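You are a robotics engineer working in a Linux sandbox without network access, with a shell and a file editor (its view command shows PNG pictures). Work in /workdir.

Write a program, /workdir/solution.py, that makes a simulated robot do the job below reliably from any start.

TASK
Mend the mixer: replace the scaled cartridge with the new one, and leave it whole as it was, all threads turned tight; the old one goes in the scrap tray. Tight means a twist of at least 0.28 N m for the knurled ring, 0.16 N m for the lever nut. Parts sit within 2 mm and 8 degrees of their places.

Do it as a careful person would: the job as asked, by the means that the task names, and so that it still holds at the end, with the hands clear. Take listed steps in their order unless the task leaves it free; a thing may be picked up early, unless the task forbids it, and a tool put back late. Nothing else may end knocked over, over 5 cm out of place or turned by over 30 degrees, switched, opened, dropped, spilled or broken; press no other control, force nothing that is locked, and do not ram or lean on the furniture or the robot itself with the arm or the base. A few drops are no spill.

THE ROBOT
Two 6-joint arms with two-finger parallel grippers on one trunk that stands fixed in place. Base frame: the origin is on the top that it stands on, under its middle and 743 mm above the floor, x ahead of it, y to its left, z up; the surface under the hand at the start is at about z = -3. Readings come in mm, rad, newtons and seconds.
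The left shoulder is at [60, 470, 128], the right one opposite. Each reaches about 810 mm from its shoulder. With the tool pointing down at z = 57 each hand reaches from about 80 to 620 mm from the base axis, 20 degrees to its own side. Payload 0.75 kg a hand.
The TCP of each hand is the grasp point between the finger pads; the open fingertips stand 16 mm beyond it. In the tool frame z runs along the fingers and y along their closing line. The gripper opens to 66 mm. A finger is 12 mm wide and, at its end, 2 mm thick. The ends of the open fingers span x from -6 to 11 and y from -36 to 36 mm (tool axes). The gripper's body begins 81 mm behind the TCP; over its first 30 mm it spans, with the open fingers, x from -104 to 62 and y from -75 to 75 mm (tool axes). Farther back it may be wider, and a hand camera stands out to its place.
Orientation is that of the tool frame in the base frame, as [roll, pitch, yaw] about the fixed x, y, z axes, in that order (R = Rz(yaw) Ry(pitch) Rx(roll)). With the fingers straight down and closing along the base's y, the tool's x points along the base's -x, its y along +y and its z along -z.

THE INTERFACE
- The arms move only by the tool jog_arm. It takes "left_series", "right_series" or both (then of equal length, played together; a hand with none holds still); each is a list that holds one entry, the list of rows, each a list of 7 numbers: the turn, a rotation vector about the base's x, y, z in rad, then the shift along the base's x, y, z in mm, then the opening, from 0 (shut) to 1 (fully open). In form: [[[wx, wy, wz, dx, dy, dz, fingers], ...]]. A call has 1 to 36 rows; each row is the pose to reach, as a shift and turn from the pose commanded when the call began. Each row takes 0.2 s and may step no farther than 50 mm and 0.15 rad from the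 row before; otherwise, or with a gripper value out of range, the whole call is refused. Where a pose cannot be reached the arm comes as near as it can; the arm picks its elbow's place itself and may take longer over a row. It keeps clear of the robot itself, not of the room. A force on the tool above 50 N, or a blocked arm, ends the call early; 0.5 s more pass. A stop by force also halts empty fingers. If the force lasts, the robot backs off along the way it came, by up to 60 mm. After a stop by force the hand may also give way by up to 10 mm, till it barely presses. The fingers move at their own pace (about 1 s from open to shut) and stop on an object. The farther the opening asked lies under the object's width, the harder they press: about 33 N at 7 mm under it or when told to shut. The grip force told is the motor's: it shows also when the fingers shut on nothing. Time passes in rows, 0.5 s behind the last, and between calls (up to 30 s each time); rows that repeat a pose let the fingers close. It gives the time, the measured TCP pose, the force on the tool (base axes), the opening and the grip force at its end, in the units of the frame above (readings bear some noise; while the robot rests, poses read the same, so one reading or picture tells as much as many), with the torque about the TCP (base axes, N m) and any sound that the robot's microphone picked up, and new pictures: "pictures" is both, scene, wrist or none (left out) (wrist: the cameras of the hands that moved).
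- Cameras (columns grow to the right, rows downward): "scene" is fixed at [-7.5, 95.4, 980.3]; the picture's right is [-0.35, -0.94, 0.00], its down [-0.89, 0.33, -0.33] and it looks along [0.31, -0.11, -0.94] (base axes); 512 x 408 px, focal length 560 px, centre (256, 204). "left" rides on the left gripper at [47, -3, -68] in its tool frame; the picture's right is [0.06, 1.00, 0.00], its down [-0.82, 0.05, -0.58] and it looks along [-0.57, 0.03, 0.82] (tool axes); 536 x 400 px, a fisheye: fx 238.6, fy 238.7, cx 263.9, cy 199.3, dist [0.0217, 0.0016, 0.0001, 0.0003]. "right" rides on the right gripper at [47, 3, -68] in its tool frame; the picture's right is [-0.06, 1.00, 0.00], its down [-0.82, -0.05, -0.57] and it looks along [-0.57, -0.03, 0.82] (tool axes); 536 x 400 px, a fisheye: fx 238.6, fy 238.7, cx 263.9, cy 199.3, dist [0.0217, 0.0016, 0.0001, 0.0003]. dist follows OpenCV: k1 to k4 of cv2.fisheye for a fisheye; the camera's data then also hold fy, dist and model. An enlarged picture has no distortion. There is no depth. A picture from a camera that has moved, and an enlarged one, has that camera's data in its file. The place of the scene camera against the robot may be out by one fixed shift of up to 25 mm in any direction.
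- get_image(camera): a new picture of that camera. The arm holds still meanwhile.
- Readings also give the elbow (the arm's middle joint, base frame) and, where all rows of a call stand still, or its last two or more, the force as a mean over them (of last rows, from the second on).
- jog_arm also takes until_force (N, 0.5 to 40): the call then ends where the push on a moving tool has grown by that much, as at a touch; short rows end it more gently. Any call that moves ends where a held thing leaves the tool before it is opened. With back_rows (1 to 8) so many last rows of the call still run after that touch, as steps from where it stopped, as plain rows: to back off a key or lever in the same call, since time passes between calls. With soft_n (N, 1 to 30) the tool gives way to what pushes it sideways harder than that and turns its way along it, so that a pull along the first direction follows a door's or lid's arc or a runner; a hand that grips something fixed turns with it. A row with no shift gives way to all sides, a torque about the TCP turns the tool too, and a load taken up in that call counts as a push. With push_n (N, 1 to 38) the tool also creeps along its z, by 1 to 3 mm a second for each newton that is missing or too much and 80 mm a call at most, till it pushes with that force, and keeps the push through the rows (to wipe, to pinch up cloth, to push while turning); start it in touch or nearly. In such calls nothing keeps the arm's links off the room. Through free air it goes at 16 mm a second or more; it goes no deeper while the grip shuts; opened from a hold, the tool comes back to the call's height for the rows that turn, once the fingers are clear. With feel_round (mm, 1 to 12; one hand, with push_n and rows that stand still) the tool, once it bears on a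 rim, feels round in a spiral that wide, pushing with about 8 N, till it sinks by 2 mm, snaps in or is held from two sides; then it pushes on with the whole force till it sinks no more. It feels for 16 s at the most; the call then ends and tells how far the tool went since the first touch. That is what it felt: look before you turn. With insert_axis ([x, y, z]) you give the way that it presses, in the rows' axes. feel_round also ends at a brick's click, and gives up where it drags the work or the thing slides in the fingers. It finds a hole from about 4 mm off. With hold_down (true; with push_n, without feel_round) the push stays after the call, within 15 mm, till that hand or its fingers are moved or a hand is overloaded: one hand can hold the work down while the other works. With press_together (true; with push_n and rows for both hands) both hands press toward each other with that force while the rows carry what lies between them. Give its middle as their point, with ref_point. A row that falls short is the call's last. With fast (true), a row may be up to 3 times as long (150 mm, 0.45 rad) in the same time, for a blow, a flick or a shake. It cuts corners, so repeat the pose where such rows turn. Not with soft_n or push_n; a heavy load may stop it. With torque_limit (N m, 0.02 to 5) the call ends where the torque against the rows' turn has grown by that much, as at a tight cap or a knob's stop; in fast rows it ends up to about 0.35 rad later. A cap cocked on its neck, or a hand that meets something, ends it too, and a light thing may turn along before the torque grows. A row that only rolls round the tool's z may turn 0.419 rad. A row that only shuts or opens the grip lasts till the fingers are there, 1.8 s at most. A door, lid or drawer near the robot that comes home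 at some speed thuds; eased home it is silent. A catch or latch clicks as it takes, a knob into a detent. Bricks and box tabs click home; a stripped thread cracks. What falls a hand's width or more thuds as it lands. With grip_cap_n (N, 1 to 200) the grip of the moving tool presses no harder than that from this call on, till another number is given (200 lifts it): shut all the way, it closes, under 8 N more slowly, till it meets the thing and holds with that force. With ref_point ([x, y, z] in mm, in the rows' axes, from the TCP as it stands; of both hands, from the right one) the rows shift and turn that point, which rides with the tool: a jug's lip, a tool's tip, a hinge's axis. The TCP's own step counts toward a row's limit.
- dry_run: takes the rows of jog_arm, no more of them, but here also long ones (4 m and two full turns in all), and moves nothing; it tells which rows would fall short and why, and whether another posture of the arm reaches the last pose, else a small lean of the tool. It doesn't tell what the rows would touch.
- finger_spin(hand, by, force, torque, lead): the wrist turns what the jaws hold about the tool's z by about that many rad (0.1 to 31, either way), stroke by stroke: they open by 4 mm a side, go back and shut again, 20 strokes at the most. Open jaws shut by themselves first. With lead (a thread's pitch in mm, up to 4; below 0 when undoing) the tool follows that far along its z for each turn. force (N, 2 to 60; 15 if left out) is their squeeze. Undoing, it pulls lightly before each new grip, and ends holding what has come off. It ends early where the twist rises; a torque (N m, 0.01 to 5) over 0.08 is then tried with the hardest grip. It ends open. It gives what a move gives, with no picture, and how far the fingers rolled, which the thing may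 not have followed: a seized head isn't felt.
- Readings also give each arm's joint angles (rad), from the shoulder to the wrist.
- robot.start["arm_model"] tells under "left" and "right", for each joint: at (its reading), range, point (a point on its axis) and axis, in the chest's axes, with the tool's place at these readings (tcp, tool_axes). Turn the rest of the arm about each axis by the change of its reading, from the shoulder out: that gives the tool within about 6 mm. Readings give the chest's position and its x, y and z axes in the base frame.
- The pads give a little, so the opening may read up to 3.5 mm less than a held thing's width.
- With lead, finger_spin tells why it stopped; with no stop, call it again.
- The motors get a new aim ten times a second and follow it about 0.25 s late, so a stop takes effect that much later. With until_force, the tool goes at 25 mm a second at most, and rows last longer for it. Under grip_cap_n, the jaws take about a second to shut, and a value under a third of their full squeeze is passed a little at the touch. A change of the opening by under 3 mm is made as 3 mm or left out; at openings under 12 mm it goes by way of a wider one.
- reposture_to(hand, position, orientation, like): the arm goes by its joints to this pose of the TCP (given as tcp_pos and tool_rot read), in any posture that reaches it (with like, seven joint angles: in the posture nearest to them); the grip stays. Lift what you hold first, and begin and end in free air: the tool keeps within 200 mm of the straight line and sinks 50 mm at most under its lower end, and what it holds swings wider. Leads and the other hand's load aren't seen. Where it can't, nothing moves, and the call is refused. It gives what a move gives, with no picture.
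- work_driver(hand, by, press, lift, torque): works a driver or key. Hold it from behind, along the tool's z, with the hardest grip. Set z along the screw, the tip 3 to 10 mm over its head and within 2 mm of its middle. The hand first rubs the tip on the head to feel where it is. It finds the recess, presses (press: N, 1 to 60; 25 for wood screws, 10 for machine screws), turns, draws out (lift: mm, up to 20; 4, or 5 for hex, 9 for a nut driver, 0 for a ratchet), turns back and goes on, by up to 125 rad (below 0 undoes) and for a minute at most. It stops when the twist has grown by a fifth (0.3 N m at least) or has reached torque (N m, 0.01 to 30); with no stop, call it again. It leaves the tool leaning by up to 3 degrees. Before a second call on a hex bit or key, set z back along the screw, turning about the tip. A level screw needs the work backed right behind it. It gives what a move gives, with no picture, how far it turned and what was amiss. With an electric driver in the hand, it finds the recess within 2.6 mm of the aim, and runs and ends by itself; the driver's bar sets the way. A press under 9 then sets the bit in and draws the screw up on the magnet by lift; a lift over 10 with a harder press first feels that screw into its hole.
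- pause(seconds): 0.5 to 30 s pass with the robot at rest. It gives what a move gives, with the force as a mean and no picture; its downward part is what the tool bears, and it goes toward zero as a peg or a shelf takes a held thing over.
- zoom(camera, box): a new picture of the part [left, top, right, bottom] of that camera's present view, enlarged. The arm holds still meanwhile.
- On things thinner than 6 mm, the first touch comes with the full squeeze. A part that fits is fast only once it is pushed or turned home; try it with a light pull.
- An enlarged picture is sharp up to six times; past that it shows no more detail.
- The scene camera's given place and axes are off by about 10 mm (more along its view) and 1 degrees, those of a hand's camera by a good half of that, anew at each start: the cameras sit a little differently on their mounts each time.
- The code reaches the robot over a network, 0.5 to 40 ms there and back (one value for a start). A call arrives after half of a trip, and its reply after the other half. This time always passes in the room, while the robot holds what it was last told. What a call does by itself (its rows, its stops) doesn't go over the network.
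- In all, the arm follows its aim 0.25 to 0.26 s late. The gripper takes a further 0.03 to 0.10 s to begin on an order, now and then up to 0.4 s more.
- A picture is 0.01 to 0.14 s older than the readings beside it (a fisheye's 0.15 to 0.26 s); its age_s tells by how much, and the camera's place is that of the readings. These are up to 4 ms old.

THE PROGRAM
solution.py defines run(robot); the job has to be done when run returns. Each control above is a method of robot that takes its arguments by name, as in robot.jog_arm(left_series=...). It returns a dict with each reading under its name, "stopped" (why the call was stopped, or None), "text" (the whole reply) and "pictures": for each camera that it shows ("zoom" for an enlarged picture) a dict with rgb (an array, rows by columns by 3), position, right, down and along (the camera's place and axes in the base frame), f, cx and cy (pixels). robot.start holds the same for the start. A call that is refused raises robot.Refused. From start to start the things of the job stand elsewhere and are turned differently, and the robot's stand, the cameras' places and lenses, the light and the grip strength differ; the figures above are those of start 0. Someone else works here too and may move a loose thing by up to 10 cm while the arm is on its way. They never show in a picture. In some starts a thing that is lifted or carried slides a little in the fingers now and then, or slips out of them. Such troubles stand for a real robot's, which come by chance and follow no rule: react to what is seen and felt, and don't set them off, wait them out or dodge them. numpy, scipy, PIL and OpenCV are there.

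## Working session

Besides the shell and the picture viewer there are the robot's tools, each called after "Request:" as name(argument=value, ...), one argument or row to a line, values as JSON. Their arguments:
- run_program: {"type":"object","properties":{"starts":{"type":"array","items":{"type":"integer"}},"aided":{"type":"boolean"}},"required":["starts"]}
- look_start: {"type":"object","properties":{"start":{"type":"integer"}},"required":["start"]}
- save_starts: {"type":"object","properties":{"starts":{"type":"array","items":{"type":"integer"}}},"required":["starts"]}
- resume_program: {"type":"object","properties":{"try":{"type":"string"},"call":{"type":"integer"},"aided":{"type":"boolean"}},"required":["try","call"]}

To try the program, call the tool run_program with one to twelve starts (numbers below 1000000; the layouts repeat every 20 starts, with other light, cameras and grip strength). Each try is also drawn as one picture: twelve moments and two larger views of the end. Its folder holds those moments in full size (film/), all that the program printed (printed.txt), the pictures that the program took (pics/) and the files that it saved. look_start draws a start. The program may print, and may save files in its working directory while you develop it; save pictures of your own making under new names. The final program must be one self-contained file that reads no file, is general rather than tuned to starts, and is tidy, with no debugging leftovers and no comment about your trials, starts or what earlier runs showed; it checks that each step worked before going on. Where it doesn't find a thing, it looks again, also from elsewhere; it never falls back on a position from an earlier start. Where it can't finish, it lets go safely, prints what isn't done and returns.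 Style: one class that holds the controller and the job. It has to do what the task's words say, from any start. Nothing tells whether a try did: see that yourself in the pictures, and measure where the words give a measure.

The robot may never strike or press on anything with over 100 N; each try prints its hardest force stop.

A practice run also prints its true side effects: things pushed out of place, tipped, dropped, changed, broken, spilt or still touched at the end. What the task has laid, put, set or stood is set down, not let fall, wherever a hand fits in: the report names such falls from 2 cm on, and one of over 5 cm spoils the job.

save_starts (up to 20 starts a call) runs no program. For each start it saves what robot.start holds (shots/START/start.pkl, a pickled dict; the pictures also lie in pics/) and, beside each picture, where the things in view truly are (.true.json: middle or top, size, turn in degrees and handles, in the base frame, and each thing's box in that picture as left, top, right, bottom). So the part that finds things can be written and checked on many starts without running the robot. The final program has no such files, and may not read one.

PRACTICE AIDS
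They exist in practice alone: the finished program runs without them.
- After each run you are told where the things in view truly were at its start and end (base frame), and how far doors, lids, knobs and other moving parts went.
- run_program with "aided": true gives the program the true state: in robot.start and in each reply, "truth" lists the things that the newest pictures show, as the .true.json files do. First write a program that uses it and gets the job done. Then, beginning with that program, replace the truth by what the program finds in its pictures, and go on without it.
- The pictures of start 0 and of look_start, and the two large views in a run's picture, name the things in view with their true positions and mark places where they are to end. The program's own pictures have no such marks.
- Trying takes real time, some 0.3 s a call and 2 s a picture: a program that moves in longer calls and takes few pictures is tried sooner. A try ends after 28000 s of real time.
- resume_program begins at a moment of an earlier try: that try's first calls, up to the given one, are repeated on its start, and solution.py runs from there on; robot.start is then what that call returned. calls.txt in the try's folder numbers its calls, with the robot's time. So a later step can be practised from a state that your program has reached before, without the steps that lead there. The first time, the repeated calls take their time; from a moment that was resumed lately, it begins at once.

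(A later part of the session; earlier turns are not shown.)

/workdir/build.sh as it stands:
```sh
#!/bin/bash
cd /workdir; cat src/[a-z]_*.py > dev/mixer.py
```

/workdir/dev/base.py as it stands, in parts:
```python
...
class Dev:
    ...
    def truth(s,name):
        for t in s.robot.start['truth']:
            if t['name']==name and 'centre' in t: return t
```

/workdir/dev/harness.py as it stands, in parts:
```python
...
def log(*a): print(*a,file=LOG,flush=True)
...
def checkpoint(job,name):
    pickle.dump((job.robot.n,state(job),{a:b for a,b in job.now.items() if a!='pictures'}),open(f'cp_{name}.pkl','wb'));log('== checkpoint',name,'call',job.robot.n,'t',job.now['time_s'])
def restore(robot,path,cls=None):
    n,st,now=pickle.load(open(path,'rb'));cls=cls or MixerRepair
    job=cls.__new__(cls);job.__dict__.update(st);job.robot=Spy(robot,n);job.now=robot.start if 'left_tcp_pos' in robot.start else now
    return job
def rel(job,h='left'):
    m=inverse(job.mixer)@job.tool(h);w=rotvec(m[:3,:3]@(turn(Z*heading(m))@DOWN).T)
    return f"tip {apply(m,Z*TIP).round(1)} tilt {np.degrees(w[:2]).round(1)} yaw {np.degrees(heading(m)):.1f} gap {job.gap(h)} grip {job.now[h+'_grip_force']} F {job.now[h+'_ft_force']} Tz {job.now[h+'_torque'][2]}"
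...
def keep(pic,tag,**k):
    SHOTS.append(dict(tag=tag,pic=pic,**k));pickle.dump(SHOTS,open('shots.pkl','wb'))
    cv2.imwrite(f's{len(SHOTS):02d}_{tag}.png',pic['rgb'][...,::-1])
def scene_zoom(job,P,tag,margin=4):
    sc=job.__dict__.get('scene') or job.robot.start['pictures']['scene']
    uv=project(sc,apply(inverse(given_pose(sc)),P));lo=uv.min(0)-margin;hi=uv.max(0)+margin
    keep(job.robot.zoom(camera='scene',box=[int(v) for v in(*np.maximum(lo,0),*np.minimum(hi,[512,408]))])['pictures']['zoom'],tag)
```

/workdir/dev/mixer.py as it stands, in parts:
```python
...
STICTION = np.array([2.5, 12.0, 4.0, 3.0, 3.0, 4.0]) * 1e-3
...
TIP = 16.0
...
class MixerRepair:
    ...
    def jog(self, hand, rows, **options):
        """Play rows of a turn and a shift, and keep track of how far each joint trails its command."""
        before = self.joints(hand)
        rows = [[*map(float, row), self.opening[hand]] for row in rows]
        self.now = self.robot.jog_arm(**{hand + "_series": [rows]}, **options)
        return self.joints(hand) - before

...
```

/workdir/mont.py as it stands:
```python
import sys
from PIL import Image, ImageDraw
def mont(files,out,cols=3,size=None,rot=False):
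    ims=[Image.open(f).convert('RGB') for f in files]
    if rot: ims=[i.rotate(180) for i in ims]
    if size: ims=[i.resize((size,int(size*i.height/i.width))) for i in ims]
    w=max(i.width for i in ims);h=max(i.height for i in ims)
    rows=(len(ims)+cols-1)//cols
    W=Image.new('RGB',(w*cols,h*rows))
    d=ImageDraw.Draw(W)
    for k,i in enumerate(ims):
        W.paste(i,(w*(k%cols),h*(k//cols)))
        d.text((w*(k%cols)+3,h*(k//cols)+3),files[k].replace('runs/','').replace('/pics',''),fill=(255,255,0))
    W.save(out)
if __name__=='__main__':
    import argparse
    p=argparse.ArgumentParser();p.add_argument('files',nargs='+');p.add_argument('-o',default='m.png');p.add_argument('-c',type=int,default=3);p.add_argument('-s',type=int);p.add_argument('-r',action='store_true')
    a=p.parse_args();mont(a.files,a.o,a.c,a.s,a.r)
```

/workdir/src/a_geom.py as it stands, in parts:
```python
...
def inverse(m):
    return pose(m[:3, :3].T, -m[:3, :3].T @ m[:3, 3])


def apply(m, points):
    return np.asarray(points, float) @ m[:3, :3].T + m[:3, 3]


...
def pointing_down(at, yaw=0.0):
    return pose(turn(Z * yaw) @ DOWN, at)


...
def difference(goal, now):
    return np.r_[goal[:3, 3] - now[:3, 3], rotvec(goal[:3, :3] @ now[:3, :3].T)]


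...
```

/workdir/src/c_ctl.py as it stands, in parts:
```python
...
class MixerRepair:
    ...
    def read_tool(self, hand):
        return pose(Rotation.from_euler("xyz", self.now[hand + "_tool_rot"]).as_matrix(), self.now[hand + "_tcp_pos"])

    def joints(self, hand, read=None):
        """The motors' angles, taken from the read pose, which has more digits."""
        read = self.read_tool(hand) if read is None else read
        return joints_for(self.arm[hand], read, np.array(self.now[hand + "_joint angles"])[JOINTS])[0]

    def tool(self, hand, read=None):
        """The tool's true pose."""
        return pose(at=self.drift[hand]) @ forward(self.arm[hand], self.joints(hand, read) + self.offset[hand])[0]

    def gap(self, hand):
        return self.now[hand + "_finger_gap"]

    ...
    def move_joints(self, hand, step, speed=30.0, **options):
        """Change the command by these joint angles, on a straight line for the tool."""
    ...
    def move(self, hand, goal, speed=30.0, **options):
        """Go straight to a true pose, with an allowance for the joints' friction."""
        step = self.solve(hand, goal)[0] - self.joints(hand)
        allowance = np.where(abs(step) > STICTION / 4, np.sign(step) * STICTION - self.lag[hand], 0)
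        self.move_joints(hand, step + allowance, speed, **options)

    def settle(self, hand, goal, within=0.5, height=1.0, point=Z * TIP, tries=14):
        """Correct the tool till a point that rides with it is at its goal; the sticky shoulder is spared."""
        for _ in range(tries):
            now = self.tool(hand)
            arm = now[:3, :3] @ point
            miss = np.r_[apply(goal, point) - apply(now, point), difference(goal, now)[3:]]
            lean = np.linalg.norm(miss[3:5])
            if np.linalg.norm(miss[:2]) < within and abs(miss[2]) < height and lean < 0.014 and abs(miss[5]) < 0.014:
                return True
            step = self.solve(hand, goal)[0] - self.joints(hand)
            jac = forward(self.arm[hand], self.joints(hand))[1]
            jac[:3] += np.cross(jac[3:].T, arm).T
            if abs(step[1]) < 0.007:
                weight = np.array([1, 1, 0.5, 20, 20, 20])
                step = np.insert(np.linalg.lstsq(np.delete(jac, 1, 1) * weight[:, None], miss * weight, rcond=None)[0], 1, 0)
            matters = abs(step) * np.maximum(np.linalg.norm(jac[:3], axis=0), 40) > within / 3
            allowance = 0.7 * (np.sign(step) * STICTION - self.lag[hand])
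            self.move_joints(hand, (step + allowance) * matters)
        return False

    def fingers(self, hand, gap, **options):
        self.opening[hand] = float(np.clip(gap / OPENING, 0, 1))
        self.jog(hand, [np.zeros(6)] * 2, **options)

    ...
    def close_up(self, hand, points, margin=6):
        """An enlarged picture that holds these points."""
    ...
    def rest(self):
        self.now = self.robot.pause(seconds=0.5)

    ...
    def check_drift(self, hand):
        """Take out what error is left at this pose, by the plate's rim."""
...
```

```bash
cd /workdir; cat runs/006*/log.txt
```

```text
True [ 36.43  -8.62 -66.  ] 5.659155607223511
1 [-0.   -0.78 -0.78  3.22 -0.8   0.01] [ 36.41  -8.61 -66.  ] [-2.62 -5.03 11.6 ] 0.5
2 [-0.   -0.18 -0.33  3.27 -1.74 -2.18] [ 36.42  -8.59 -66.  ] [-0.55 -8.26  4.31] -1.7
3 [-0.   -0.49 -0.22  3.3  -1.35 -2.63] [ 36.49  -8.43 -65.99] [-1.94 -6.46  6.31] -2.1
4 [-0.   -0.03 -0.43  3.31 -1.56 -2.2 ] [ 36.56  -8.4  -65.96] [-0.84 -8.15  3.43] -1.7
5 [-0.   -0.18 -0.18  3.32 -1.63 -2.16] [ 36.56  -8.38 -65.96] [-1.32 -7.48  3.45] -1.6
6 [-0.   -0.19  0.28  3.33 -2.08 -1.66] [ 36.6   -8.38 -65.95] [-1.13 -7.65  1.2 ] -1.1
7 [-0.   -0.14 -0.44  3.32 -1.46 -1.48] [ 36.6   -8.36 -65.96] [-1.07 -7.5   4.46] -0.9
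8 [-0.   -0.27 -0.3   3.31 -1.49 -1.54] [ 36.6   -8.35 -65.95] [-1.28 -7.16  4.77] -1.0
9 [-0.01 -0.21 -0.15  3.31 -1.7  -1.55] [ 36.61  -8.35 -65.96] [-0.92 -7.57  3.47] -1.0
True 38.27579188346863
== checkpoint cal call 35 t 39.3
after move [ 2.3  -1.22 -0.64] [ 0.32 -0.64 -0.21] settle False 14 [-0.09  0.05 -1.99] [-0.1   0.01 -0.18] drift True [-0.02 -0.02  0.43]
after move [ 0.97  0.42 -1.6 ] [-0.29  0.14  0.34] settle True 4 [ 0.33 -0.04  0.01] [ 0.01 -0.18  0.21] drift True [0.3  0.01 0.21]
after move [ 0.73 -0.12  0.5 ] [-0.23 -0.86 -0.34] settle True 5 [-0.44  0.01  0.6 ] [ 0.2   0.02 -0.18] drift True [-0.   -0.07  0.17]
after move [ 1.27 -0.6   2.55] [-0.03  0.06  0.11] settle False 14 [ 0.67 -0.31  0.04] [0.14 0.31 0.12] drift True [-0.18  0.    0.37]
after move [ 2.94 -0.14 -9.51] [ 0.78  0.66 -0.08] settle True 7 [-0.33  0.11 -0.41] [-0.47  0.24 -0.1 ] drift True [0.09 0.03 0.61]
after move [ 2.97  0.44 -2.38] [-0.14  0.11  0.03] settle False 14 [ 1.57 -1.72 -0.03] [-0.76 -0.61  0.15] drift True [0.12 0.07 0.66]
after move [0.65 1.85 2.27] [-0.23  0.49  0.32] settle False 14 [ 0.91  0.33 -4.3 ] [ 0.48  0.14 -0.02] drift True [ 0.65 -0.13  0.31]
after move [-0.29  0.71 -4.15] [ 0.95 -0.61 -0.25] settle True 2 [0.47 0.11 0.09] [ 0.1  -0.02  0.33] drift True [0.29 0.03 0.55]
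after move [-0.53  1.54  0.35] [0.26 0.23 0.07] settle True 5 [-0.04  0.34 -0.63] [ 0.06  0.01 -0.14] drift True [-0.04 -0.05  0.6 ]
after move [-1.33 -1.26  1.38] [ 0.02  0.08 -0.05] settle True 6 [-0.4   0.1  -0.41] [ 0.01  0.17 -0.32] drift True [-0.15 -0.02  0.47]
102.61723470687866
True [ 47.52   3.18 -67.29] 5.789609432220459
1 [ 0.    0.15  0.15  1.95  0.15 -0.01] [ 47.5    3.18 -67.3 ] [-4.62 -4.54  0.4 ] -2.0
2 [ 0.   -0.14 -0.13  1.99  0.7   0.38] [ 47.5    3.18 -67.3 ] [-5.55 -3.11  3.86] -1.5
3 [0.   0.01 0.06 1.83 0.51 0.77] [ 47.34   3.38 -67.38] [-4.93 -3.06  1.84] -1.1
4 [-0.   -0.14  0.21  1.85  0.53  1.06] [ 47.37   3.43 -67.37] [-5.46 -2.39  1.93] -0.8
5 [-0.   -0.25  0.33  1.88  0.55  0.91] [ 47.4    3.44 -67.36] [-5.97 -1.84  2.07] -1.0
6 [-0.   -0.18  0.59  1.88  0.24  1.27] [ 47.44   3.44 -67.35] [-5.78 -1.99  0.32] -0.6
7 [-0.01 -0.18  0.56  1.86  0.24  1.18] [ 47.44   3.46 -67.35] [-5.52 -2.09  0.42] -0.7
8 [-0.01 -0.19  0.44  1.87  0.34  1.2 ] [ 47.45   3.46 -67.35] [-5.57 -2.25  1.06] -0.7
9 [-0.01 -0.17  0.39  1.86  0.38  1.2 ] [ 47.46   3.46 -67.35] [-5.48 -2.29  1.22] -0.7
True 38.820332050323486
== checkpoint cal call 35 t 40.1
after move [ 0.28 -1.58  2.01] [-0.24 -0.58 -0.22] settle True 3 [-0.02 -0.22  0.57] [-0.62 -0.12 -0.1 ] drift True [0.07 0.1  0.24]
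after move [1.43 0.44 0.87] [-1.22  0.28  0.06] settle True 3 [ 0.23 -0.48  0.52] [ 0.33  0.06 -0.28] drift True [ 0.25 -0.12  0.3 ]
after move [-0.56 -2.13  0.06] [ 0.   -0.72  0.02] settle True 4 [-0.26  0.1  -0.74] [ 0.1   0.15 -0.34] drift True [ 0.2  -0.01  0.41]
after move [ 1.11 -1.74  6.67] [-0.47 -0.33 -0.17] settle True 1 [ 0.09  0.29 -0.33] [-0.33 -0.25 -0.24] drift True [-0.01  0.07  0.45]
after move [ 0.03  0.73 -0.84] [0.11 0.54 0.35] settle True 1 [-0.17  0.05 -0.46] [ 0.21  0.37 -0.22] drift True [ 0.02 -0.02  0.56]
after move [ 0.28 -0.5   2.92] [-0.27  0.01 -0.5 ] settle True 4 [-0.12 -0.48 -0.86] [0.21 0.12 0.09] drift True [-0.12 -0.    0.69]
after move [ 0.64 -1.05  3.36] [-0.53 -0.07 -0.21] settle True 9 [ 0.03  0.17 -0.15] [-0.07 -0.05 -0.24] drift True [ 0.17 -0.13  0.53]
after move [-0.42 -0.51 -2.99] [ 0.69 -0.62  0.03] settle True 1 [ 0.08 -0.19 -0.99] [0.35 0.19 0.64] drift True [0.09 0.04 0.35]
after move [-0.36 -0.67  0.17] [-0.18  0.   -0.14] settle True 3 [-0.06 -0.27 -0.14] [ 0.   -0.01  0.03] drift True [0.01 0.06 0.55]
after move [-0.4  -0.16  2.73] [ 0.03  0.09 -0.14] settle False 14 [-0.2   0.05 -0.17] [0.09 0.09 0.16] drift True [ 0.13 -0.14  0.4 ]
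83.58702278137207
```

```bash
cd /workdir; cat > solution.py <<'E'
import sys; sys.path.insert(0,'/workdir/dev')
from harness import *
def run(robot):
    job=restore(robot,'/workdir/runs/006_start5/cp_cal.pkl');h='left'
    f=job.move_joints
    def g(hand,step,*a,**k):
        q=job.joints(h);f(hand,step,*a,**k);q1=job.joints(h);job.rest()
        log('  step',(step*1e3).round(0),'moved',((q1-q)*1e3).round(0),'creep',((job.joints(h)-q1)*1e3).round(0),'err',difference(goal,job.tool(h))[:3].round(1))
    job.move_joints=g
    rng=np.random.default_rng(0)
    for i in range(4):
        goal=job.mixer@pointing_down([*rng.uniform(-15,15,2),rng.uniform(190,230)],rng.uniform(-.5,.5))
        job.move(h,goal);log(job.settle(h,goal,tries=9))
    for i in range(6):
        q=job.joints(h);job.jog(h,[np.zeros(6)]);log('zero row',((job.joints(h)-q)*1e3).round(1))
    for i in range(6):
        q=job.joints(h);job.jog(h,[[0,0,0,0,0,0.05*(-1)**i]]);log('tiny row',((job.joints(h)-q)*1e3).round(1))
    log(robot.dry_run(left_series=[[[0,0,0,0,0,0,1]]])['text'])
    log(robot.dry_run(left_series=[[[0,0,0,500,0,0,1]]])['text'])
E
```

```text
(no output)
```

Request:
resume_program(
  try="006_start5",
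  call=35,
  aided=true,
)

```text
start 5: the program ran to its end; ended at 100 s after 70 calls; force stops 0; side effects: none; picture: runs/007_start5/film.png
truly, at the start (base frame, mm): new cartridge middle [273.0, -53.0, 42.0], turned -56.0 degrees; mixer lever middle [288.0, 76.0, 139.0], turned -85.0 degrees; dome cover middle [321.0, 79.0, 117.0], turned -85.0 degrees; lever nut middle [321.0, 79.0, 153.0], turned 29.0 degrees; scrap tray top [459.0, -159.0, 3.0], turned -158.0 degrees; leaflet middle [547.0, 210.0, 131.0], turned -84.0 degrees; scrap tray middle [459.0, -159.0, 14.0], turned -158.0 degrees
truly, at the end (base frame, mm): new cartridge middle [273.0, -53.0, 42.0], turned -56.0 degrees; mixer lever middle [288.0, 76.0, 139.0], turned -85.0 degrees; dome cover middle [321.0, 79.0, 117.0], turned -85.0 degrees; lever nut middle [321.0, 79.0, 153.0], turned 29.0 degrees; scrap tray top [459.0, -159.0, 3.0], turned -158.0 degrees; leaflet middle [547.0, 210.0, 131.0], turned -84.0 degrees; scrap tray middle [459.0, -159.0, 14.0], turned -158.0 degrees
```

```bash
cd /workdir; cat runs/007*/log.txt
```

```text
  step [  -6.   55.  -14.   21.  -16. -496.] moved [  -9.   25.    5.   29.  -15. -485.] creep [-0.  1. -1.  1. -1. -4.] err [ 2.2 -1.   0.6]
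  step [  8.  -0.  -2. -20.  -8.   0.] moved [  2.  -0.  -1. -18.  -4.  -2.] creep [ 0.  0. -1.  0.  0.  0.] err [-0.5 -1.6  0.4]
  step [ 2. -0. -2.  6. -3.  0.] moved [ 3.  1. -3.  5. -7. -1.] creep [ 1.  1. -1.  0.  0.  1.] err [ 0.4  1.6 -0.1]
  step [-4. -0.  5. -4.  9.  0.] moved [ 0. -1.  3. -2. -1.  0.] creep [-0. -0.  0.  0. -0.  0.] err [0.5 1.  0.2]
  step [-2. -0. -3. -1.  4.  0.] moved [ 0.  2. -4. -1.  4. -2.] creep [0. 0. 0. 0. 0. 0.] err [0.5 0.9 0. ]
  step [-2. -0. -0. -0.  3.  7.] moved [-2.  0.  0. -1.  7.  2.] creep [0. 0. 0. 0. 0. 0.] err [ 0.3 -0.9  0.2]
  step [ 0. -0. -4.  4. -8.  0.] moved [-1.  6. -8.  0.  2.  1.] creep [-0. -0.  0.  1. -1. -0.] err [-0.9  0.1  0.7]
  step [ 4. -0. -2.  0.  9.  0.] moved [ 0. -1.  1. -1.  0.  3.] creep [0. 0. 0. 0. 0. 0.] err [-0.8 -0.2  0.7]
  step [ 1. -0. -2.  0.  3. -0.] moved [-0.  1. -2.  1.  2. -1.] creep [0. 0. 0. 0. 0. 0.] err [-0.8 -0.2  0.7]
  step [ 2. -0. -2. -0.  3.  0.] moved [ 2.  0. -1.  0.  5.  1.] creep [0. 0. 0. 0. 0. 0.] err [ 0.3 -0.3  0.4]
False
  step [-35. -71.  20.  -0.  38. 687.] moved [-25. -47.   7.  -9.  48. 685.] creep [ 0.  0. -1. -1.  3.  2.] err [ 1.2 -0.8  2.8]
  step [ -5. -10.   6.  13. -20. -11.] moved [ -3. -13.   3.   6. -22.  -1.] creep [0. 0. 0. 0. 0. 0.] err [-0.6  1.3 -2.3]
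  step [-2.  0.  8.  3.  5. -5.] moved [ -6.   1.   3.   8.   2. -14.] creep [ 0.  1.  0. -1.  1.  0.] err [-0.9 -0.1 -0.7]
  step [ 7.  0.  3. -8.  0. 14.] moved [ 4. -1.  1. -5.  4. 12.] creep [ 0. -0.  0.  0. -0.  0.] err [ 0.5 -0.6 -0.8]
  step [-3.  0.  3.  0. -6. -0.] moved [0. 0. 0. 0. 0. 0.] creep [0. 0. 0. 0. 0. 0.] err [ 0.5 -0.6 -0.8]
  step [-1.  0.  3.  0. -6. -0.] moved [-0.  1.  2.  0. -7.  3.] creep [-0.  1. -1. -0.  0. -0.] err [-0.3  0.4  0.3]
  step [ -0.   0.  -7.   0.   8. -10.] moved [ 0.  0. -0.  0.  6. -7.] creep [0. 0. 0. 0. 0. 0.] err [ 0.4 -0.5  0.4]
  step [-0.  0. -2.  0. -3.  0.] moved [-0. -0.  0. -3. -4. -0.] creep [ 1. -0.  0. -2. -2.  0.] err [-0.7 -0.1  0.3]
  step [-1.  0. -1.  5.  5. -0.] moved [ 0. -2.  1.  4. -1.  1.] creep [ 0. -0. -1. -0.  1. -0.] err [ 0.2  0.1 -0.9]
True
  step [  18.  -16.   -8.    1.   25. -714.] moved [   6.   -2.  -22.   18.   41. -716.] creep [ 0. -0.  0.  0. -0.  0.] err [ 0.2 -0.1 -0.1]
  step [  7.  -8.  19. -21. -20.   0.] moved [  7.  -7.   5. -14. -13.  -5.] creep [ 0. -1.  4. -0. -3. -1.] err [-0.   1.3 -0.9]
  step [-4.  0.  3. -3.  7. 11.] moved [-0. -1.  4. -7.  4.  5.] creep [ 0. -1.  3.  0. -1.  0.] err [-0.3 -0.9 -0.2]
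  step [-0.  0.  0.  8. -6.  0.] moved [ 0.  1.  0.  3. -2.  8.] creep [0. 0. 0. 0. 0. 0.] err [ 0.2 -0.1  0.2]
True
  step [  14.  154. -209.    2.   76.  188.] moved [  17.  128. -185.   -0.   69.  183.] creep [-0. -1. -1.  0. -1.  0.] err [ 3.6 -0.1  3. ]
  step [-10.  -0. -11.   1.  -7.  -0.] moved [ -8.   0. -10.   3.  -3.   3.] creep [-1.  1. -3. -0.  2. -1.] err [-0.8 -0.4 -0.1]
  step [  6.  -0.   6.  -5.   0. -10.] moved [ 4.  0.  2. -7. -3. -2.] creep [-1.  0.  0.  2.  1. -5.] err [-0.6  0.   0.6]
  step [-2. -0. -5.  8.  4.  0.] moved [-0.  1. -7.  9.  4.  1.] creep [ 0. -0. -0.  0.  0.  0.] err [ 0.6  1.  -0.8]
  step [ -0.  -0.   5. -10.   0.  -0.] moved [ 0. -1.  2. -5. -2. -0.] creep [ 0.  1. -1. -2.  1. -0.] err [-0.2  0.4 -0.7]
True
zero row [0. 0. 0. 0. 0. 0.]
zero row [0. 0. 0. 0. 0. 0.]
zero row [0. 0. 0. 0. 0. 0.]
zero row [0. 0. 0. 0. 0. 0.]
zero row [0. 0. 0. 0. 0. 0.]
zero row [0. 0. 0. 0. 0. 0.]
tiny row [0. 0. 0. 0. 0. 0.]
tiny row [0. 0. 0. 0. 0. 0.]
tiny row [0. 0. 0. 0. 0. 0.]
tiny row [-0.1 -0.4  0.7  0.  -0.3 -0.1]
tiny row [0. 0. 0. 0. 0. 0.]
tiny row [0. 0. 0. 0. 0. 0.]
every row is in reach
left hand would fall short: row 1 (row 1: the arm is stretched; short by 438.0 mm and 0.0 rad; no clear posture reaches the last pose from here)
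```

```bash
cd /workdir; python3 - <<'E'
s=open('src/c_ctl.py').read()
s=s.replace("allowance = 0.7 * (np.sign(step) * STICTION - self.lag[hand])","allowance = (np.sign(step) * STICTION - self.lag[hand]) * [0.3, 0.7, 0.3, 0.2, 0.2, 0.2]")
s=s.replace("within=0.5, height=1.0","within=0.7, height=1.0")
s=s.replace("self.move_joints(hand, (step + allowance) * matters)","self.move_joints(hand, 0.85 * step + allowance * matters)")
open('src/c_ctl.py','w').write(s)
E
./build.sh; cat > solution.py <<'E'
import sys; sys.path.insert(0,'/workdir/dev')
from harness import *
def run(robot):
    job=restore(robot,'/workdir/runs/006_start5/cp_cal.pkl');h='left';R=job.robot
    def at(z,yaw=0): return job.mixer@pointing_down([0,0,z+TIP],yaw)
    top=apply(job.mixer,[[x,y,z] for x in(-35,35) for y in(-35,35) for z in(90,200)])
    def look(tag):
        keep(job.close_up(h,apply(job.tool(h),[[x,y,z] for x in(-25,25) for y in(-30,30) for z in(0,40)])),tag);scene_zoom(job,top,tag+'S')
    job.fingers(h,40)
    job.move(h,at(170));job.settle(h,at(170));job.check_drift(h);log(rel(job))
    job.move(h,at(150),speed=8);log(rel(job));log(job.settle(h,at(150)),rel(job));look('pre')
    checkpoint(job,'nut')
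    job.fingers(h,0,grip_cap_n=15);log(rel(job));look('grip')
    for i in range(8):
        job.now=R.finger_spin(hand=h,by=-6.28,lead=-1,force=25);log(rel(job),R.truth.get('lever nut'))
        if i==0: log(job.now['text'])
        look(f'spin{i}');log(R.truth.get('lever nut'))
        if job.gap(h)<26: break
    checkpoint(job,'off')
E
```

```text
(no output)
```

Request:
resume_program(
  try="006_start5",
  call=35,
  aided=true,
)

```text
start 5: the program ran to its end; ended at 454 s after 39 calls; force stops 0; side effects: none; picture: runs/008_start5/film.png
truly, at the start (base frame, mm): new cartridge middle [273.0, -53.0, 42.0], turned -56.0 degrees; mixer lever middle [288.0, 76.0, 139.0], turned -85.0 degrees; dome cover middle [321.0, 79.0, 117.0], turned -85.0 degrees; lever nut middle [321.0, 79.0, 153.0], turned 29.0 degrees; scrap tray top [459.0, -159.0, 3.0], turned -158.0 degrees; leaflet middle [547.0, 210.0, 131.0], turned -84.0 degrees; scrap tray middle [459.0, -159.0, 14.0], turned -158.0 degrees
truly, at the end (base frame, mm): new cartridge middle [273.0, -53.0, 42.0], turned -56.0 degrees; mixer lever middle [288.0, 76.0, 137.0], turned -85.0 degrees; dome cover middle [321.0, 79.0, 117.0], turned -85.0 degrees; lever nut middle [320.0, 79.0, 157.0], turned -130.0 degrees; scrap tray top [459.0, -159.0, 3.0], turned -158.0 degrees; leaflet middle [547.0, 210.0, 131.0], turned -84.0 degrees; scrap tray middle [459.0, -159.0, 14.0], turned -158.0 degrees
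```

```bash
cd /workdir; cat runs/008*/log.txt | cut -c1-420; python3 mont.py runs/008*/s*.png -c 6 -s 330
```

```text
tip [  0.2   0.1 170.3] tilt [-0.2 -0.1] yaw -0.0 gap 39.7 grip 0.1 F [4.9, -8.0, 2.5] Tz 0.03
tip [ -1.    1.5 149. ] tilt [0.  0.2] yaw -0.0 gap 39.7 grip 0.0 F [1.1, -3.5, 2.3] Tz 0.01
True tip [ -0.6  -0.3 150.4] tilt [-0.4  0.1] yaw 0.0 gap 39.7 grip 0.1 F [-4.6, 6.8, -2.3] Tz -0.05
== checkpoint nut call 47 t 47.8
tip [  0.3  -0.2 150.2] tilt [-0.5  0.1] yaw 0.1 gap 23.2 grip 14.5 F [-3.5, 6.3, 0.1] Tz -0.02
  [51] finger_spin {'hand': 'left', 'by': -6.28, 'lead': -1, 'force': 25} stopped: None | fingers rolled: -6.283 / strokes: 4
tip [ -1.   -0.2 150.8] tilt [-0.1  0.2] yaw 6.7 gap 56.8 grip 0.1 F [-0.6, 1.3, -1.0] Tz 0.02 {'name': 'lever nut', 'centre': [321.0, 79.0, 154.0], 'size': [24.0, 24.0, 15.0], 'yaw': 26.0, 'tilt': 0, 'foot_top_z': [147.0, 161.0]}
time_s: 89.8
left_tcp_pos: [325.2, 82.5, 166.4]
left_tool_rot: [3.089, 0.038, -2.93]
left_ft_force: [-0.6, 1.3, -1.0]
left_mean force: [-0.88, 1.29, -1.25]
left_torque: [-0.06, -0.12, 0.02]
left_finger_gap: 56.8
left_grip_force: 0.1
left_joint angles: [0.993, 0.419, 0.0, 1.192, -0.054, 1.566, 1.206]
left_elbow: [156.0, 322.0, 378.0]
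right_tcp_pos: [274.5, -83.4, 299.1]
right_tool_rot: [-3.121, -0.008, -3.129]
right_ft_force: [-1.0, -2.9, -2.8]
right_mean force: [-1.48, -2.51, -2.42]
right_torque: [0.17, -0.05, 0.04]
right_finger_gap: 66.0
right_grip_force: 0.0
right_joint angles: [1.065, 0.394, 0.0, 0.778, -0.002, 1.991, 1.052]
right_elbow: [142.0, -321.0, 382.1]
chest position: [-0.1, 0.2, 128.2]
chest axes: [[1.0, 0.0, 0.0], [0.0, 1.0, 0.0], [0.0, 0.0, 1.0]]
fingers rolled: -6.283
strokes: 4
{'name': 'lever nut', 'centre': [321.0, 79.0, 154.0], 'size': [24.0, 24.0, 15.0], 'yaw': 26.0, 'tilt': 0, 'foot_top_z': [147.0, 161.0]}
  [54] finger_spin {'hand': 'left', 'by': -6.28, 'lead': -1, 'force': 25} stopped: None | fingers rolled: -6.283 / strokes: 6
tip [ -0.5  -0.2 153.4] tilt [-0.3  0.4] yaw 61.9 gap 35.8 grip 0.1 F [-1.9, 3.2, -0.5] Tz -0.01 {'name': 'lever nut', 'centre': [321.0, 79.0, 155.0], 'size': [24.0, 24.0, 15.0], 'yaw': 21.0, 'tilt': 0, 'foot_top_z': [148.0, 162.0]}
{'name': 'lever nut', 'centre': [321.0, 79.0, 155.0], 'size': [24.0, 24.0, 15.0], 'yaw': 21.0, 'tilt': 0, 'foot_top_z': [148.0, 162.0]}
  [57] finger_spin {'hand': 'left', 'by': -6.28, 'lead': -1, 'force': 25} stopped: None | fingers rolled: -3.7 / strokes: 4
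tip [ -0.4   2.7 148.4] tilt [-0.6  1.4] yaw 97.3 gap 66.0 grip 0.0 F [-0.2, 0.3, -0.6] Tz -0.04 {'name': 'lever nut', 'centre': [321.0, 79.0, 156.0], 'size': [24.0, 24.0, 15.0], 'yaw': -130.0, 'tilt': 0, 'foot_top_z': [148.0, 163.0]}
{'name': 'lever nut', 'centre': [321.0, 79.0, 156.0], 'size': [24.0, 24.0, 15.0], 'yaw': -130.0, 'tilt': 0, 'foot_top_z': [148.0, 163.0]}
  [60] finger_spin {'hand': 'left', 'by': -6.28, 'lead': -1, 'force': 25} stopped: None | fingers rolled: -6.283 / strokes: 6
tip [  0.2   0.4 147.9] tilt [0.1 1.3] yaw 35.7 gap 35.8 grip 0.1 F [-1.9, 2.5, -1.7] Tz -0.01 {'name': 'lever nut', 'centre': [321.0, 79.0, 157.0], 'size': [24.0, 24.0, 15.0], 'yaw': -131.0, 'tilt': 0, 'foot_top_z': [149.0, 164.0]}
{'name': 'lever nut', 'centre': [321.0, 79.0, 157.0], 'size': [24.0, 24.0, 15.0], 'yaw': -131.0, 'tilt': 0, 'foot_top_z': [149.0, 164.0]}
  [63] finger_spin {'hand': 'left', 'by': -6.28, 'lead': -1, 'force': 25} stopped: None | fingers rolled: -6.283 / strokes: 3
tip [  0.6   0.6 150.3] tilt [0.  1.2] yaw 34.8 gap 35.8 grip 0.1 F [-0.7, 0.5, -0.5] Tz -0.01 {'name': 'lever nut', 'centre': [321.0, 79.0, 157.0], 'size': [24.0, 24.0, 15.0], 'yaw': -131.0, 'tilt': 0, 'foot_top_z': [149.0, 164.0]}
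{'name': 'lever nut', 'centre': [321.0, 79.0, 157.0], 'size': [24.0, 24.0, 15.0], 'yaw': -131.0, 'tilt': 0, 'foot_top_z': [149.0, 164.0]}
  [66] finger_spin {'hand': 'left', 'by': -6.28, 'lead': -1, 'force': 25} stopped: None | fingers rolled: -6.283 / strokes: 3
tip [  0.3  -0.9 154.4] tilt [0.  0.9] yaw 33.9 gap 55.8 grip 0.1 F [3.1, -5.2, 1.9] Tz 0.02 {'name': 'lever nut', 'centre': [321.0, 79.0, 157.0], 'size': [24.0, 24.0, 15.0], 'yaw': -129.0, 'tilt': 0, 'foot_top_z': [149.0, 164.0]}
{'name': 'lever nut', 'centre': [321.0, 79.0, 157.0], 'size': [24.0, 24.0, 15.0], 'yaw': -129.0, 'tilt': 0, 'foot_top_z': [149.0, 164.0]}
  [69] finger_spin {'hand': 'left', 'by': -6.28, 'lead': -1, 'force': 25} stopped: None | fingers rolled: -6.283 / strokes: 3
tip [  0.3  -1.7 157.1] tilt [-0.2  1.3] yaw 32.9 gap 35.9 grip 0.1 F [1.8, -3.3, 2.8] Tz 0.0 {'name': 'lever nut', 'centre': [321.0, 79.0, 157.0], 'size': [24.0, 24.0, 15.0], 'yaw': -130.0, 'tilt': 0, 'foot_top_z': [149.0, 164.0]}
{'name': 'lever nut', 'centre': [321.0, 79.0, 157.0], 'size': [24.0, 24.0, 15.0], 'yaw': -130.0, 'tilt': 0, 'foot_top_z': [149.0, 164.0]}
  [72] finger_spin {'hand': 'left', 'by': -6.28, 'lead': -1, 'force': 25} stopped: None | fingers rolled: -6.283 / strokes: 6
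tip [  0.3  -0.4 162.9] tilt [0.2 1.9] yaw 65.9 gap 35.5 grip 0.1 F [2.9, -4.3, 1.3] Tz 0.01 {'name': 'lever nut', 'centre': [320.0, 79.0, 157.0], 'size': [24.0, 24.0, 15.0], 'yaw': -130.0, 'tilt': 0, 'foot_top_z': [149.0, 164.0]}
{'name': 'lever nut', 'centre': [320.0, 79.0, 157.0], 'size': [24.0, 24.0, 15.0], 'yaw': -130.0, 'tilt': 0, 'foot_top_z': [149.0, 164.0]}
== checkpoint off call 74 t 454.1
```

View /workdir/m.png

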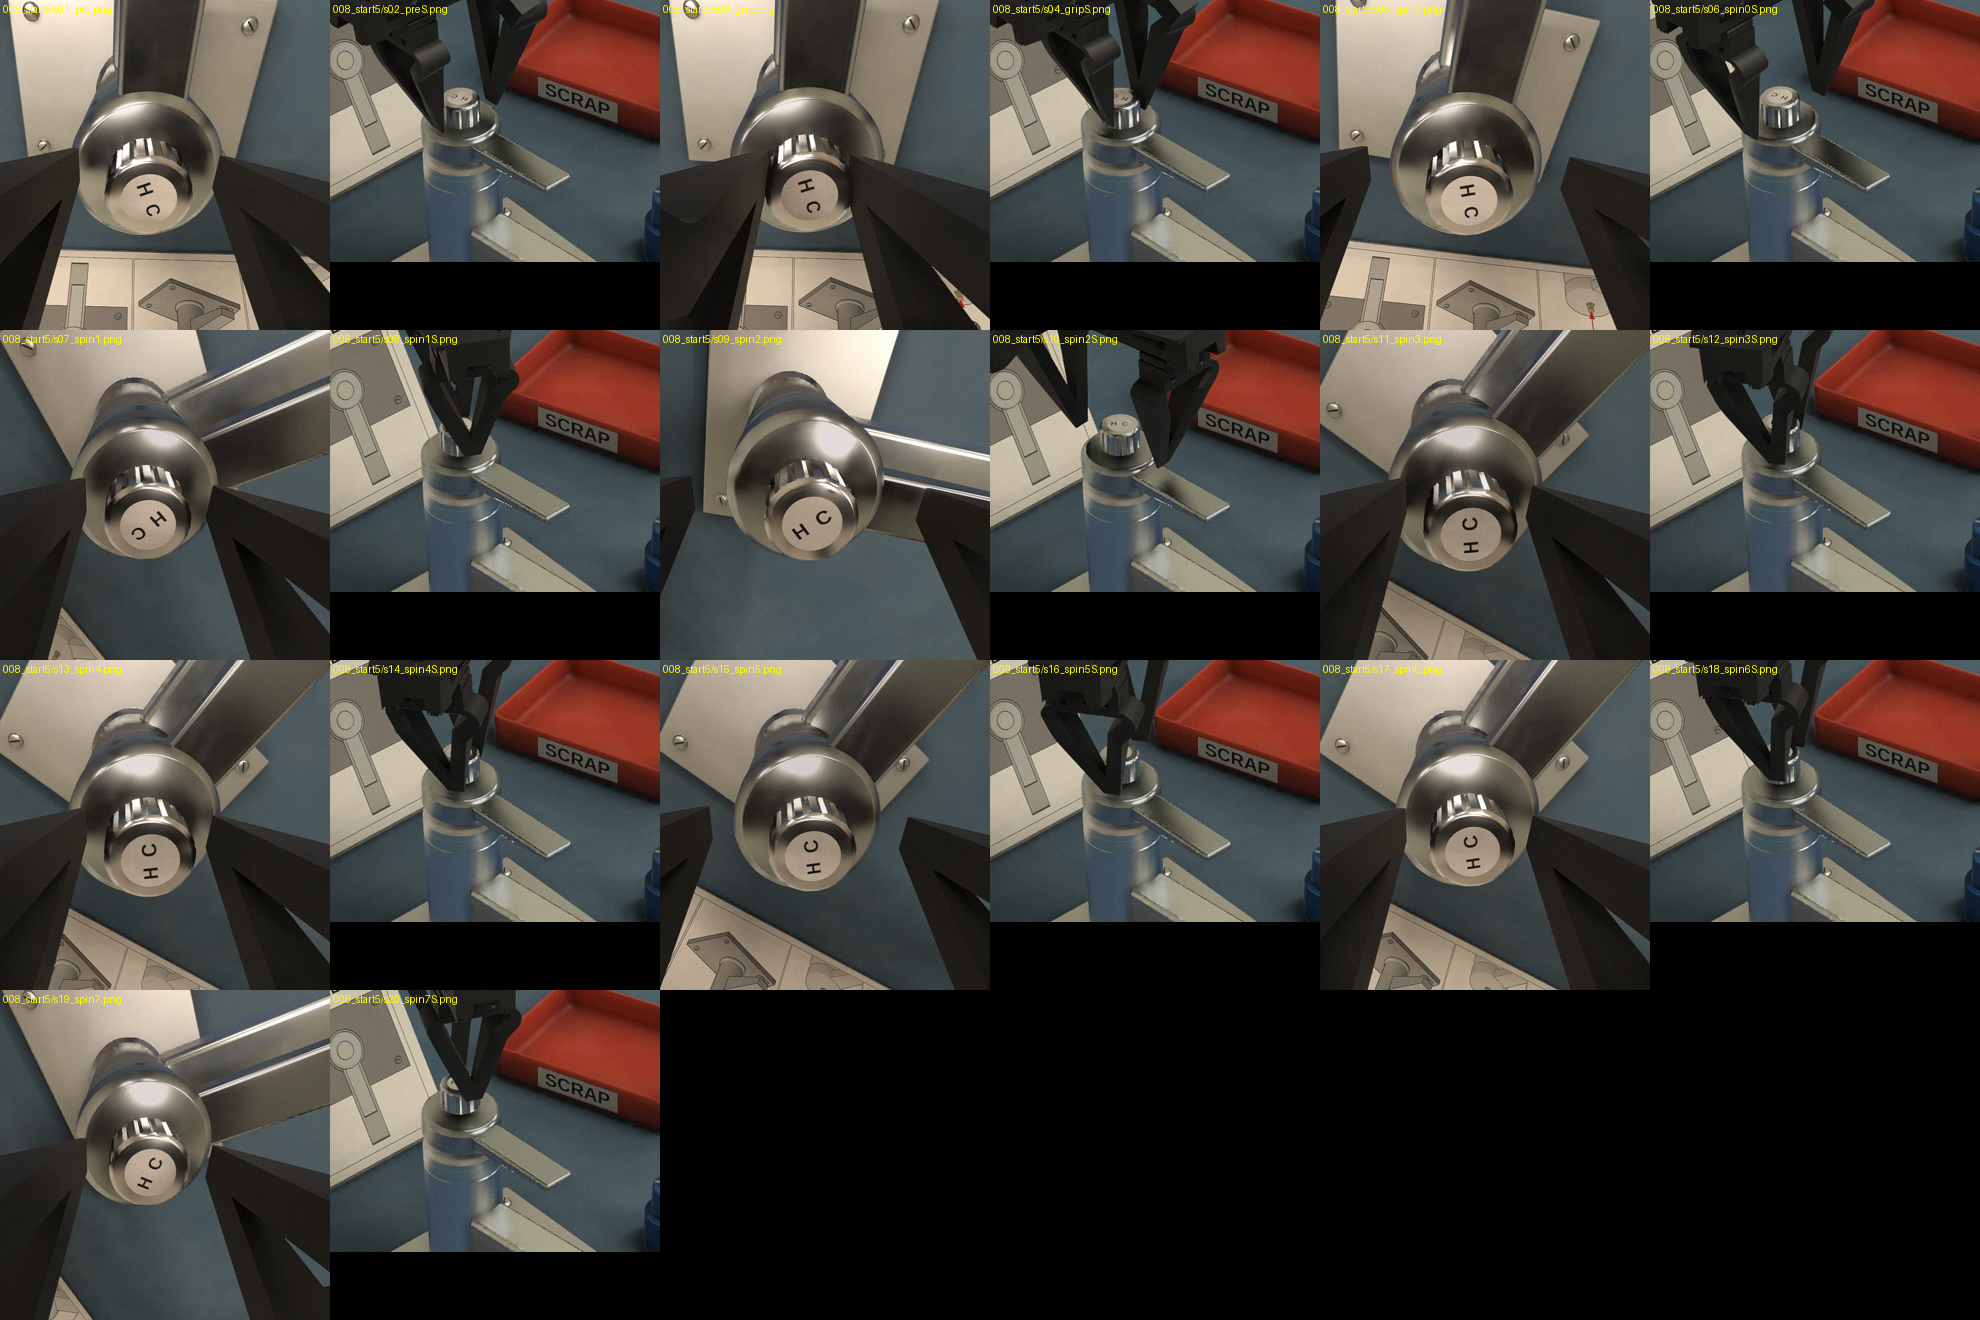

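```bash
cd /workdir; ls . src dev runs; cat >> dev/harness.py <<'E'
def tr(job,name):
    t=job.robot.truth.get(name)
    if not t: return f'{name}: -'
    c=apply(inverse(job.robot.W),t['centre']) if hasattr(job.robot,'W') and isinstance(job.robot.__dict__.get('W'),np.ndarray) else np.array(t['centre'])
    return f"{name}: {c.round(0)} yaw {t['yaw']} tilt {t['tilt']} z {t['foot_top_z']} size {t['size']}"
E
sed -i "s/if hasattr(job.robot,'W') and isinstance/if isinstance/" dev/harness.py
cat > solution.py <<'E'
import sys; sys.path.insert(0,'/workdir/dev')
from harness import *
def run(robot):
    job=restore(robot,'/workdir/runs/008_start5/cp_nut.pkl');h='left';R=job.robot
    def at(z,yaw=0): return job.mixer@pointing_down([0,0,z+TIP],yaw)
    top=apply(job.mixer,[[x,y,z] for x in(-35,35) for y in(-35,35) for z in(90,200)])
    def look(tag):
        keep(job.close_up(h,apply(job.tool(h),[[x,y,z] for x in(-25,25) for y in(-30,30) for z in(0,40)])),tag);scene_zoom(job,top,tag+'S')
    def roll(a,rise=0,**k):
        n=int(np.ceil(abs(a)/0.4));ax=-job.read_tool(h)[:3,2]
        job.jog(h,[np.r_[ax*a*(i+1)/n,Z*rise*(i+1)/n] for i in range(n)],**k)
    roll(-3.6);log('back',rel(job),job.now['time_s'])
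    z=150
    for i in range(6):
        job.settle(h,at(z,-3.6));log('set',rel(job))
        job.fingers(h,0,grip_cap_n=200);log('grip',rel(job),job.now['time_s'])
        roll(0.3,0);log('first',rel(job))
        roll(4.7,0.8);log('turned',rel(job),job.now['time_s'])
        job.fingers(h,34);look(f't{i}');log(tr(job,'lever nut'),tr(job,'mixer lever'))
        roll(-5);log('back',rel(job),job.now['time_s']);z+=.7
    job.settle(h,at(z,-3.6));job.fingers(h,0);roll(3.6)
    job.move(h,at(z+25),speed=6);log('lift',rel(job));look('lift');log(tr(job,'lever nut'),tr(job,'mixer lever'))
    checkpoint(job,'nutoff')
E
```

```text
.:
build.sh
dev
m.png
m1.png
m2.png
mont.py
pics
runs
shots
solution.py
src
start0

dev:
__pycache__
base.py
fits.pkl
fits2.pkl
harness.py
mixer.py
plot.py
t1.py
t2.py
t3.py
t4.py
t5.py
t6.py
t7.py
t8.py
t9.py
vis.py

runs:
002_start0
003_start0
004_start0
004_start6
005_start0
005_start1
005_start5
006_start5
006_start6
007_start5
008_start5

src:
a_geom.py
b_vis.py
c_ctl.py
```

Request:
resume_program(
  try="008_start5",
  call=47,
  aided=true,
)

```text
start 5: the program ran to its end; ended at 133 s after 81 calls; force stops 0; side effects: mixer nut is still touched; picture: runs/009_start5/film.png
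truly, at the start (base frame, mm): new cartridge middle [273.0, -53.0, 42.0], turned -56.0 degrees; mixer lever middle [288.0, 76.0, 139.0], turned -85.0 degrees; dome cover middle [321.0, 79.0, 117.0], turned -85.0 degrees; lever nut middle [321.0, 79.0, 153.0], turned 29.0 degrees; scrap tray top [459.0, -159.0, 3.0], turned -158.0 degrees; leaflet middle [547.0, 210.0, 131.0], turned -84.0 degrees; scrap tray middle [459.0, -159.0, 14.0], turned -158.0 degrees
truly, at the end (base frame, mm): new cartridge middle [273.0, -53.0, 42.0], turned -56.0 degrees; mixer lever middle [288.0, 77.0, 137.0], turned -85.0 degrees; dome cover middle [321.0, 79.0, 117.0], turned -85.0 degrees; lever nut middle [317.0, 77.0, 172.0], turned 76.0 degrees; scaled cartridge middle [321.0, 79.0, 112.0], turned -85.0 degrees; scrap tray top [459.0, -159.0, 3.0], turned -158.0 degrees; leaflet middle [547.0, 210.0, 131.0], turned -84.0 degrees; scrap tray middle [459.0, -159.0, 14.0], turned -158.0 degrees
```

```bash
cd /workdir; d=$(ls -d runs/* | tail -1); cat $d/log.txt | cut -c1-260; python3 mont.py $(ls $d/s[0-9]*.png | tail -4) -c 4 -s 400
```

```text
back tip [  1.2  -0.6 150.2] tilt [1.9 0.5] yaw 154.1 gap 39.7 grip 0.0 F [1.5, -1.9, 0.9] Tz 0.03 50.2
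set tip [ -0.1   0.1 149.5] tilt [-0.1  0. ] yaw 153.5 gap 39.7 grip 0.0 F [5.6, -9.4, 2.8] Tz 0.0
grip tip [  0.2   0.1 149.5] tilt [-0.1 -0.1] yaw 153.8 gap 22.7 grip 31.0 F [5.4, -8.7, 1.5] Tz -0.03 54.3
first tip [  0.1  -0.1 149.5] tilt [-0.2 -0.2] yaw 170.5 gap 22.7 grip 31.1 F [5.0, -9.2, 2.4] Tz -0.02
turned tip [  0.2   0.1 150.6] tilt [0.5 2.1] yaw 79.8 gap 22.9 grip 31.5 F [5.8, -9.0, 3.0] Tz 0.0 57.9
lever nut: [321.  79. 154.] yaw -46.0 tilt 0 z [146.0, 161.0] size [24.0, 24.0, 15.0] mixer lever: [288.  76. 137.] yaw -85.0 tilt 4 z [123.0, 152.0] size [48.0, 113.0, 22.0]
back tip [  1.9   1.9 149. ] tilt [2.9 1. ] yaw 153.9 gap 33.9 grip 0.0 F [6.1, -8.7, 1.5] Tz 0.01 62.3
set tip [  0.4   0.1 151.7] tilt [0.5 0.1] yaw 153.7 gap 33.9 grip 0.1 F [4.8, -7.5, 2.5] Tz 0.01
grip tip [  0.   -0.  150.7] tilt [0.2 0. ] yaw 153.7 gap 23.0 grip 31.0 F [6.8, -9.8, 2.2] Tz 0.01 64.8
first tip [  0.   -0.  150.8] tilt [ 0.2 -0.1] yaw 170.5 gap 23.0 grip 30.9 F [4.9, -7.0, 0.5] Tz -0.03
turned tip [ -0.1  -0.  151.9] tilt [0.6 2.1] yaw 79.7 gap 23.0 grip 30.7 F [6.9, -10.3, 2.2] Tz 0.0 68.5
lever nut: [321.  79. 155.] yaw -120.0 tilt 0 z [147.0, 162.0] size [24.0, 24.0, 15.0] mixer lever: [288.  76. 137.] yaw -85.0 tilt 5 z [121.0, 153.0] size [48.0, 113.0, 22.0]
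back tip [ -1.6   0.3 150.2] tilt [2.7 1.2] yaw 154.1 gap 34.0 grip 0.0 F [6.7, -9.0, 1.4] Tz -0.02 72.8
set tip [ -0.4  -0.1 151.1] tilt [0.1 0.1] yaw 153.5 gap 34.0 grip 0.0 F [3.0, -6.7, 0.0] Tz 0.01
grip tip [ -0.2   0.  151.1] tilt [0.  0.3] yaw 153.6 gap 22.8 grip 30.7 F [3.6, -6.8, 0.2] Tz -0.02 76.1
first tip [ -0.3  -0.1 151.2] tilt [ 0.2 -0.1] yaw 170.4 gap 22.8 grip 31.0 F [1.2, -3.0, 0.7] Tz -0.02
turned tip [ -0.2   0.2 152.2] tilt [0.9 2.7] yaw 79.7 gap 22.9 grip 31.4 F [3.5, -6.0, 0.0] Tz 0.0 79.7
lever nut: [321.  79. 155.] yaw 164.0 tilt 0 z [148.0, 163.0] size [24.0, 24.0, 15.0] mixer lever: [288.  76. 137.] yaw -85.0 tilt 5 z [121.0, 153.0] size [48.0, 113.0, 22.0]
back tip [  1.7   1.5 152.5] tilt [2.6 1.4] yaw 154.2 gap 33.9 grip 0.0 F [5.7, -9.0, 1.9] Tz 0.0 84.0
set tip [  0.2  -1.5 153.9] tilt [-0.4  0.1] yaw 153.7 gap 33.9 grip 0.0 F [3.2, -4.9, 1.6] Tz 0.0
grip tip [  1.3  -0.7 154.2] tilt [-0.3  0. ] yaw 154.0 gap 23.0 grip 31.3 F [3.1, -4.1, -0.8] Tz 0.01 95.2
first tip [  1.5  -0.4 154.2] tilt [-0.2 -0.3] yaw 170.4 gap 23.0 grip 31.0 F [-0.1, 0.0, 2.1] Tz -0.01
turned tip [ -0.4  -1.3 155.2] tilt [0.5 1.7] yaw 79.9 gap 23.0 grip 31.3 F [5.0, -8.0, 3.5] Tz 0.03 98.8
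lever nut: [321.  79. 156.] yaw 89.0 tilt 0 z [149.0, 164.0] size [24.0, 24.0, 15.0] mixer lever: [288.  76. 137.] yaw -85.0 tilt 5 z [121.0, 153.0] size [48.0, 113.0, 22.0]
back tip [  0.8   0.5 151.3] tilt [2.6 1.1] yaw 154.3 gap 34.0 grip 0.0 F [6.2, -9.3, 2.0] Tz 0.01 103.1
set tip [  0.2   0.6 153.2] tilt [-0.  -0.2] yaw 153.9 gap 34.0 grip 0.1 F [4.2, -7.3, 1.3] Tz -0.02
grip tip [  0.1   0.1 153.3] tilt [-0.2 -0.3] yaw 153.9 gap 22.8 grip 30.6 F [5.8, -9.3, 1.0] Tz 0.05 107.2
first tip [ -0.2   0.1 153.2] tilt [-0.1 -0.5] yaw 170.8 gap 22.8 grip 31.4 F [3.9, -8.3, 1.6] Tz 0.0
turned tip [  0.1  -0.3 154.4] tilt [0.5 2. ] yaw 79.9 gap 22.8 grip 30.5 F [5.8, -8.1, 2.5] Tz 0.0 110.8
lever nut: [321.  79. 157.] yaw 14.0 tilt 0 z [149.0, 164.0] size [24.0, 24.0, 15.0] mixer lever: [288.  76. 137.] yaw -85.0 tilt 5 z [121.0, 153.0] size [48.0, 113.0, 22.0]
back tip [  1.2   0.3 154.2] tilt [2.6 0.9] yaw 154.4 gap 33.8 grip 0.0 F [6.5, -9.9, 2.9] Tz 0.01 115.0
set tip [ -0.5  -0.4 154.1] tilt [-0.3 -0.1] yaw 153.6 gap 33.8 grip 0.1 F [5.2, -7.7, 1.9] Tz -0.01
grip tip [ -0.1  -0.2 152.6] tilt [-0.3 -0.3] yaw 153.5 gap 22.9 grip 31.2 F [6.5, -7.8, 1.7] Tz -0.02 119.0
first tip [  0.1   0.1 152.6] tilt [-0.2 -0.5] yaw 170.4 gap 22.9 grip 31.3 F [4.7, -7.9, 1.6] Tz 0.01
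turned tip [ -0.3  -0.3 152.6] tilt [0.6 2. ] yaw 77.3 gap 23.2 grip 31.2 F [4.6, -5.8, 1.0] Tz -0.39 122.7
lever nut: [321.  79. 157.] yaw -69.0 tilt 0 z [149.0, 164.0] size [24.0, 24.0, 15.0] mixer lever: [288.  76. 137.] yaw -85.0 tilt 5 z [121.0, 153.0] size [48.0, 113.0, 22.0]
back tip [  1.2   0.3 152.1] tilt [2.9 1.1] yaw 154.3 gap 34.1 grip 0.0 F [6.1, -9.2, 2.7] Tz 0.02 126.9
lift tip [  2.2  -1.1 169.6] tilt [1.  0.4] yaw 0.4 gap 22.8 grip 31.5 F [1.0, -2.4, -2.1] Tz -0.04
lever nut: [317.  77. 172.] yaw 76.0 tilt 1 z [164.0, 180.0] size [24.0, 24.0, 15.0] mixer lever: [288.  77. 137.] yaw -85.0 tilt 5 z [121.0, 153.0] size [48.0, 113.0, 22.0]
== checkpoint nutoff call 128 t 133.1
```

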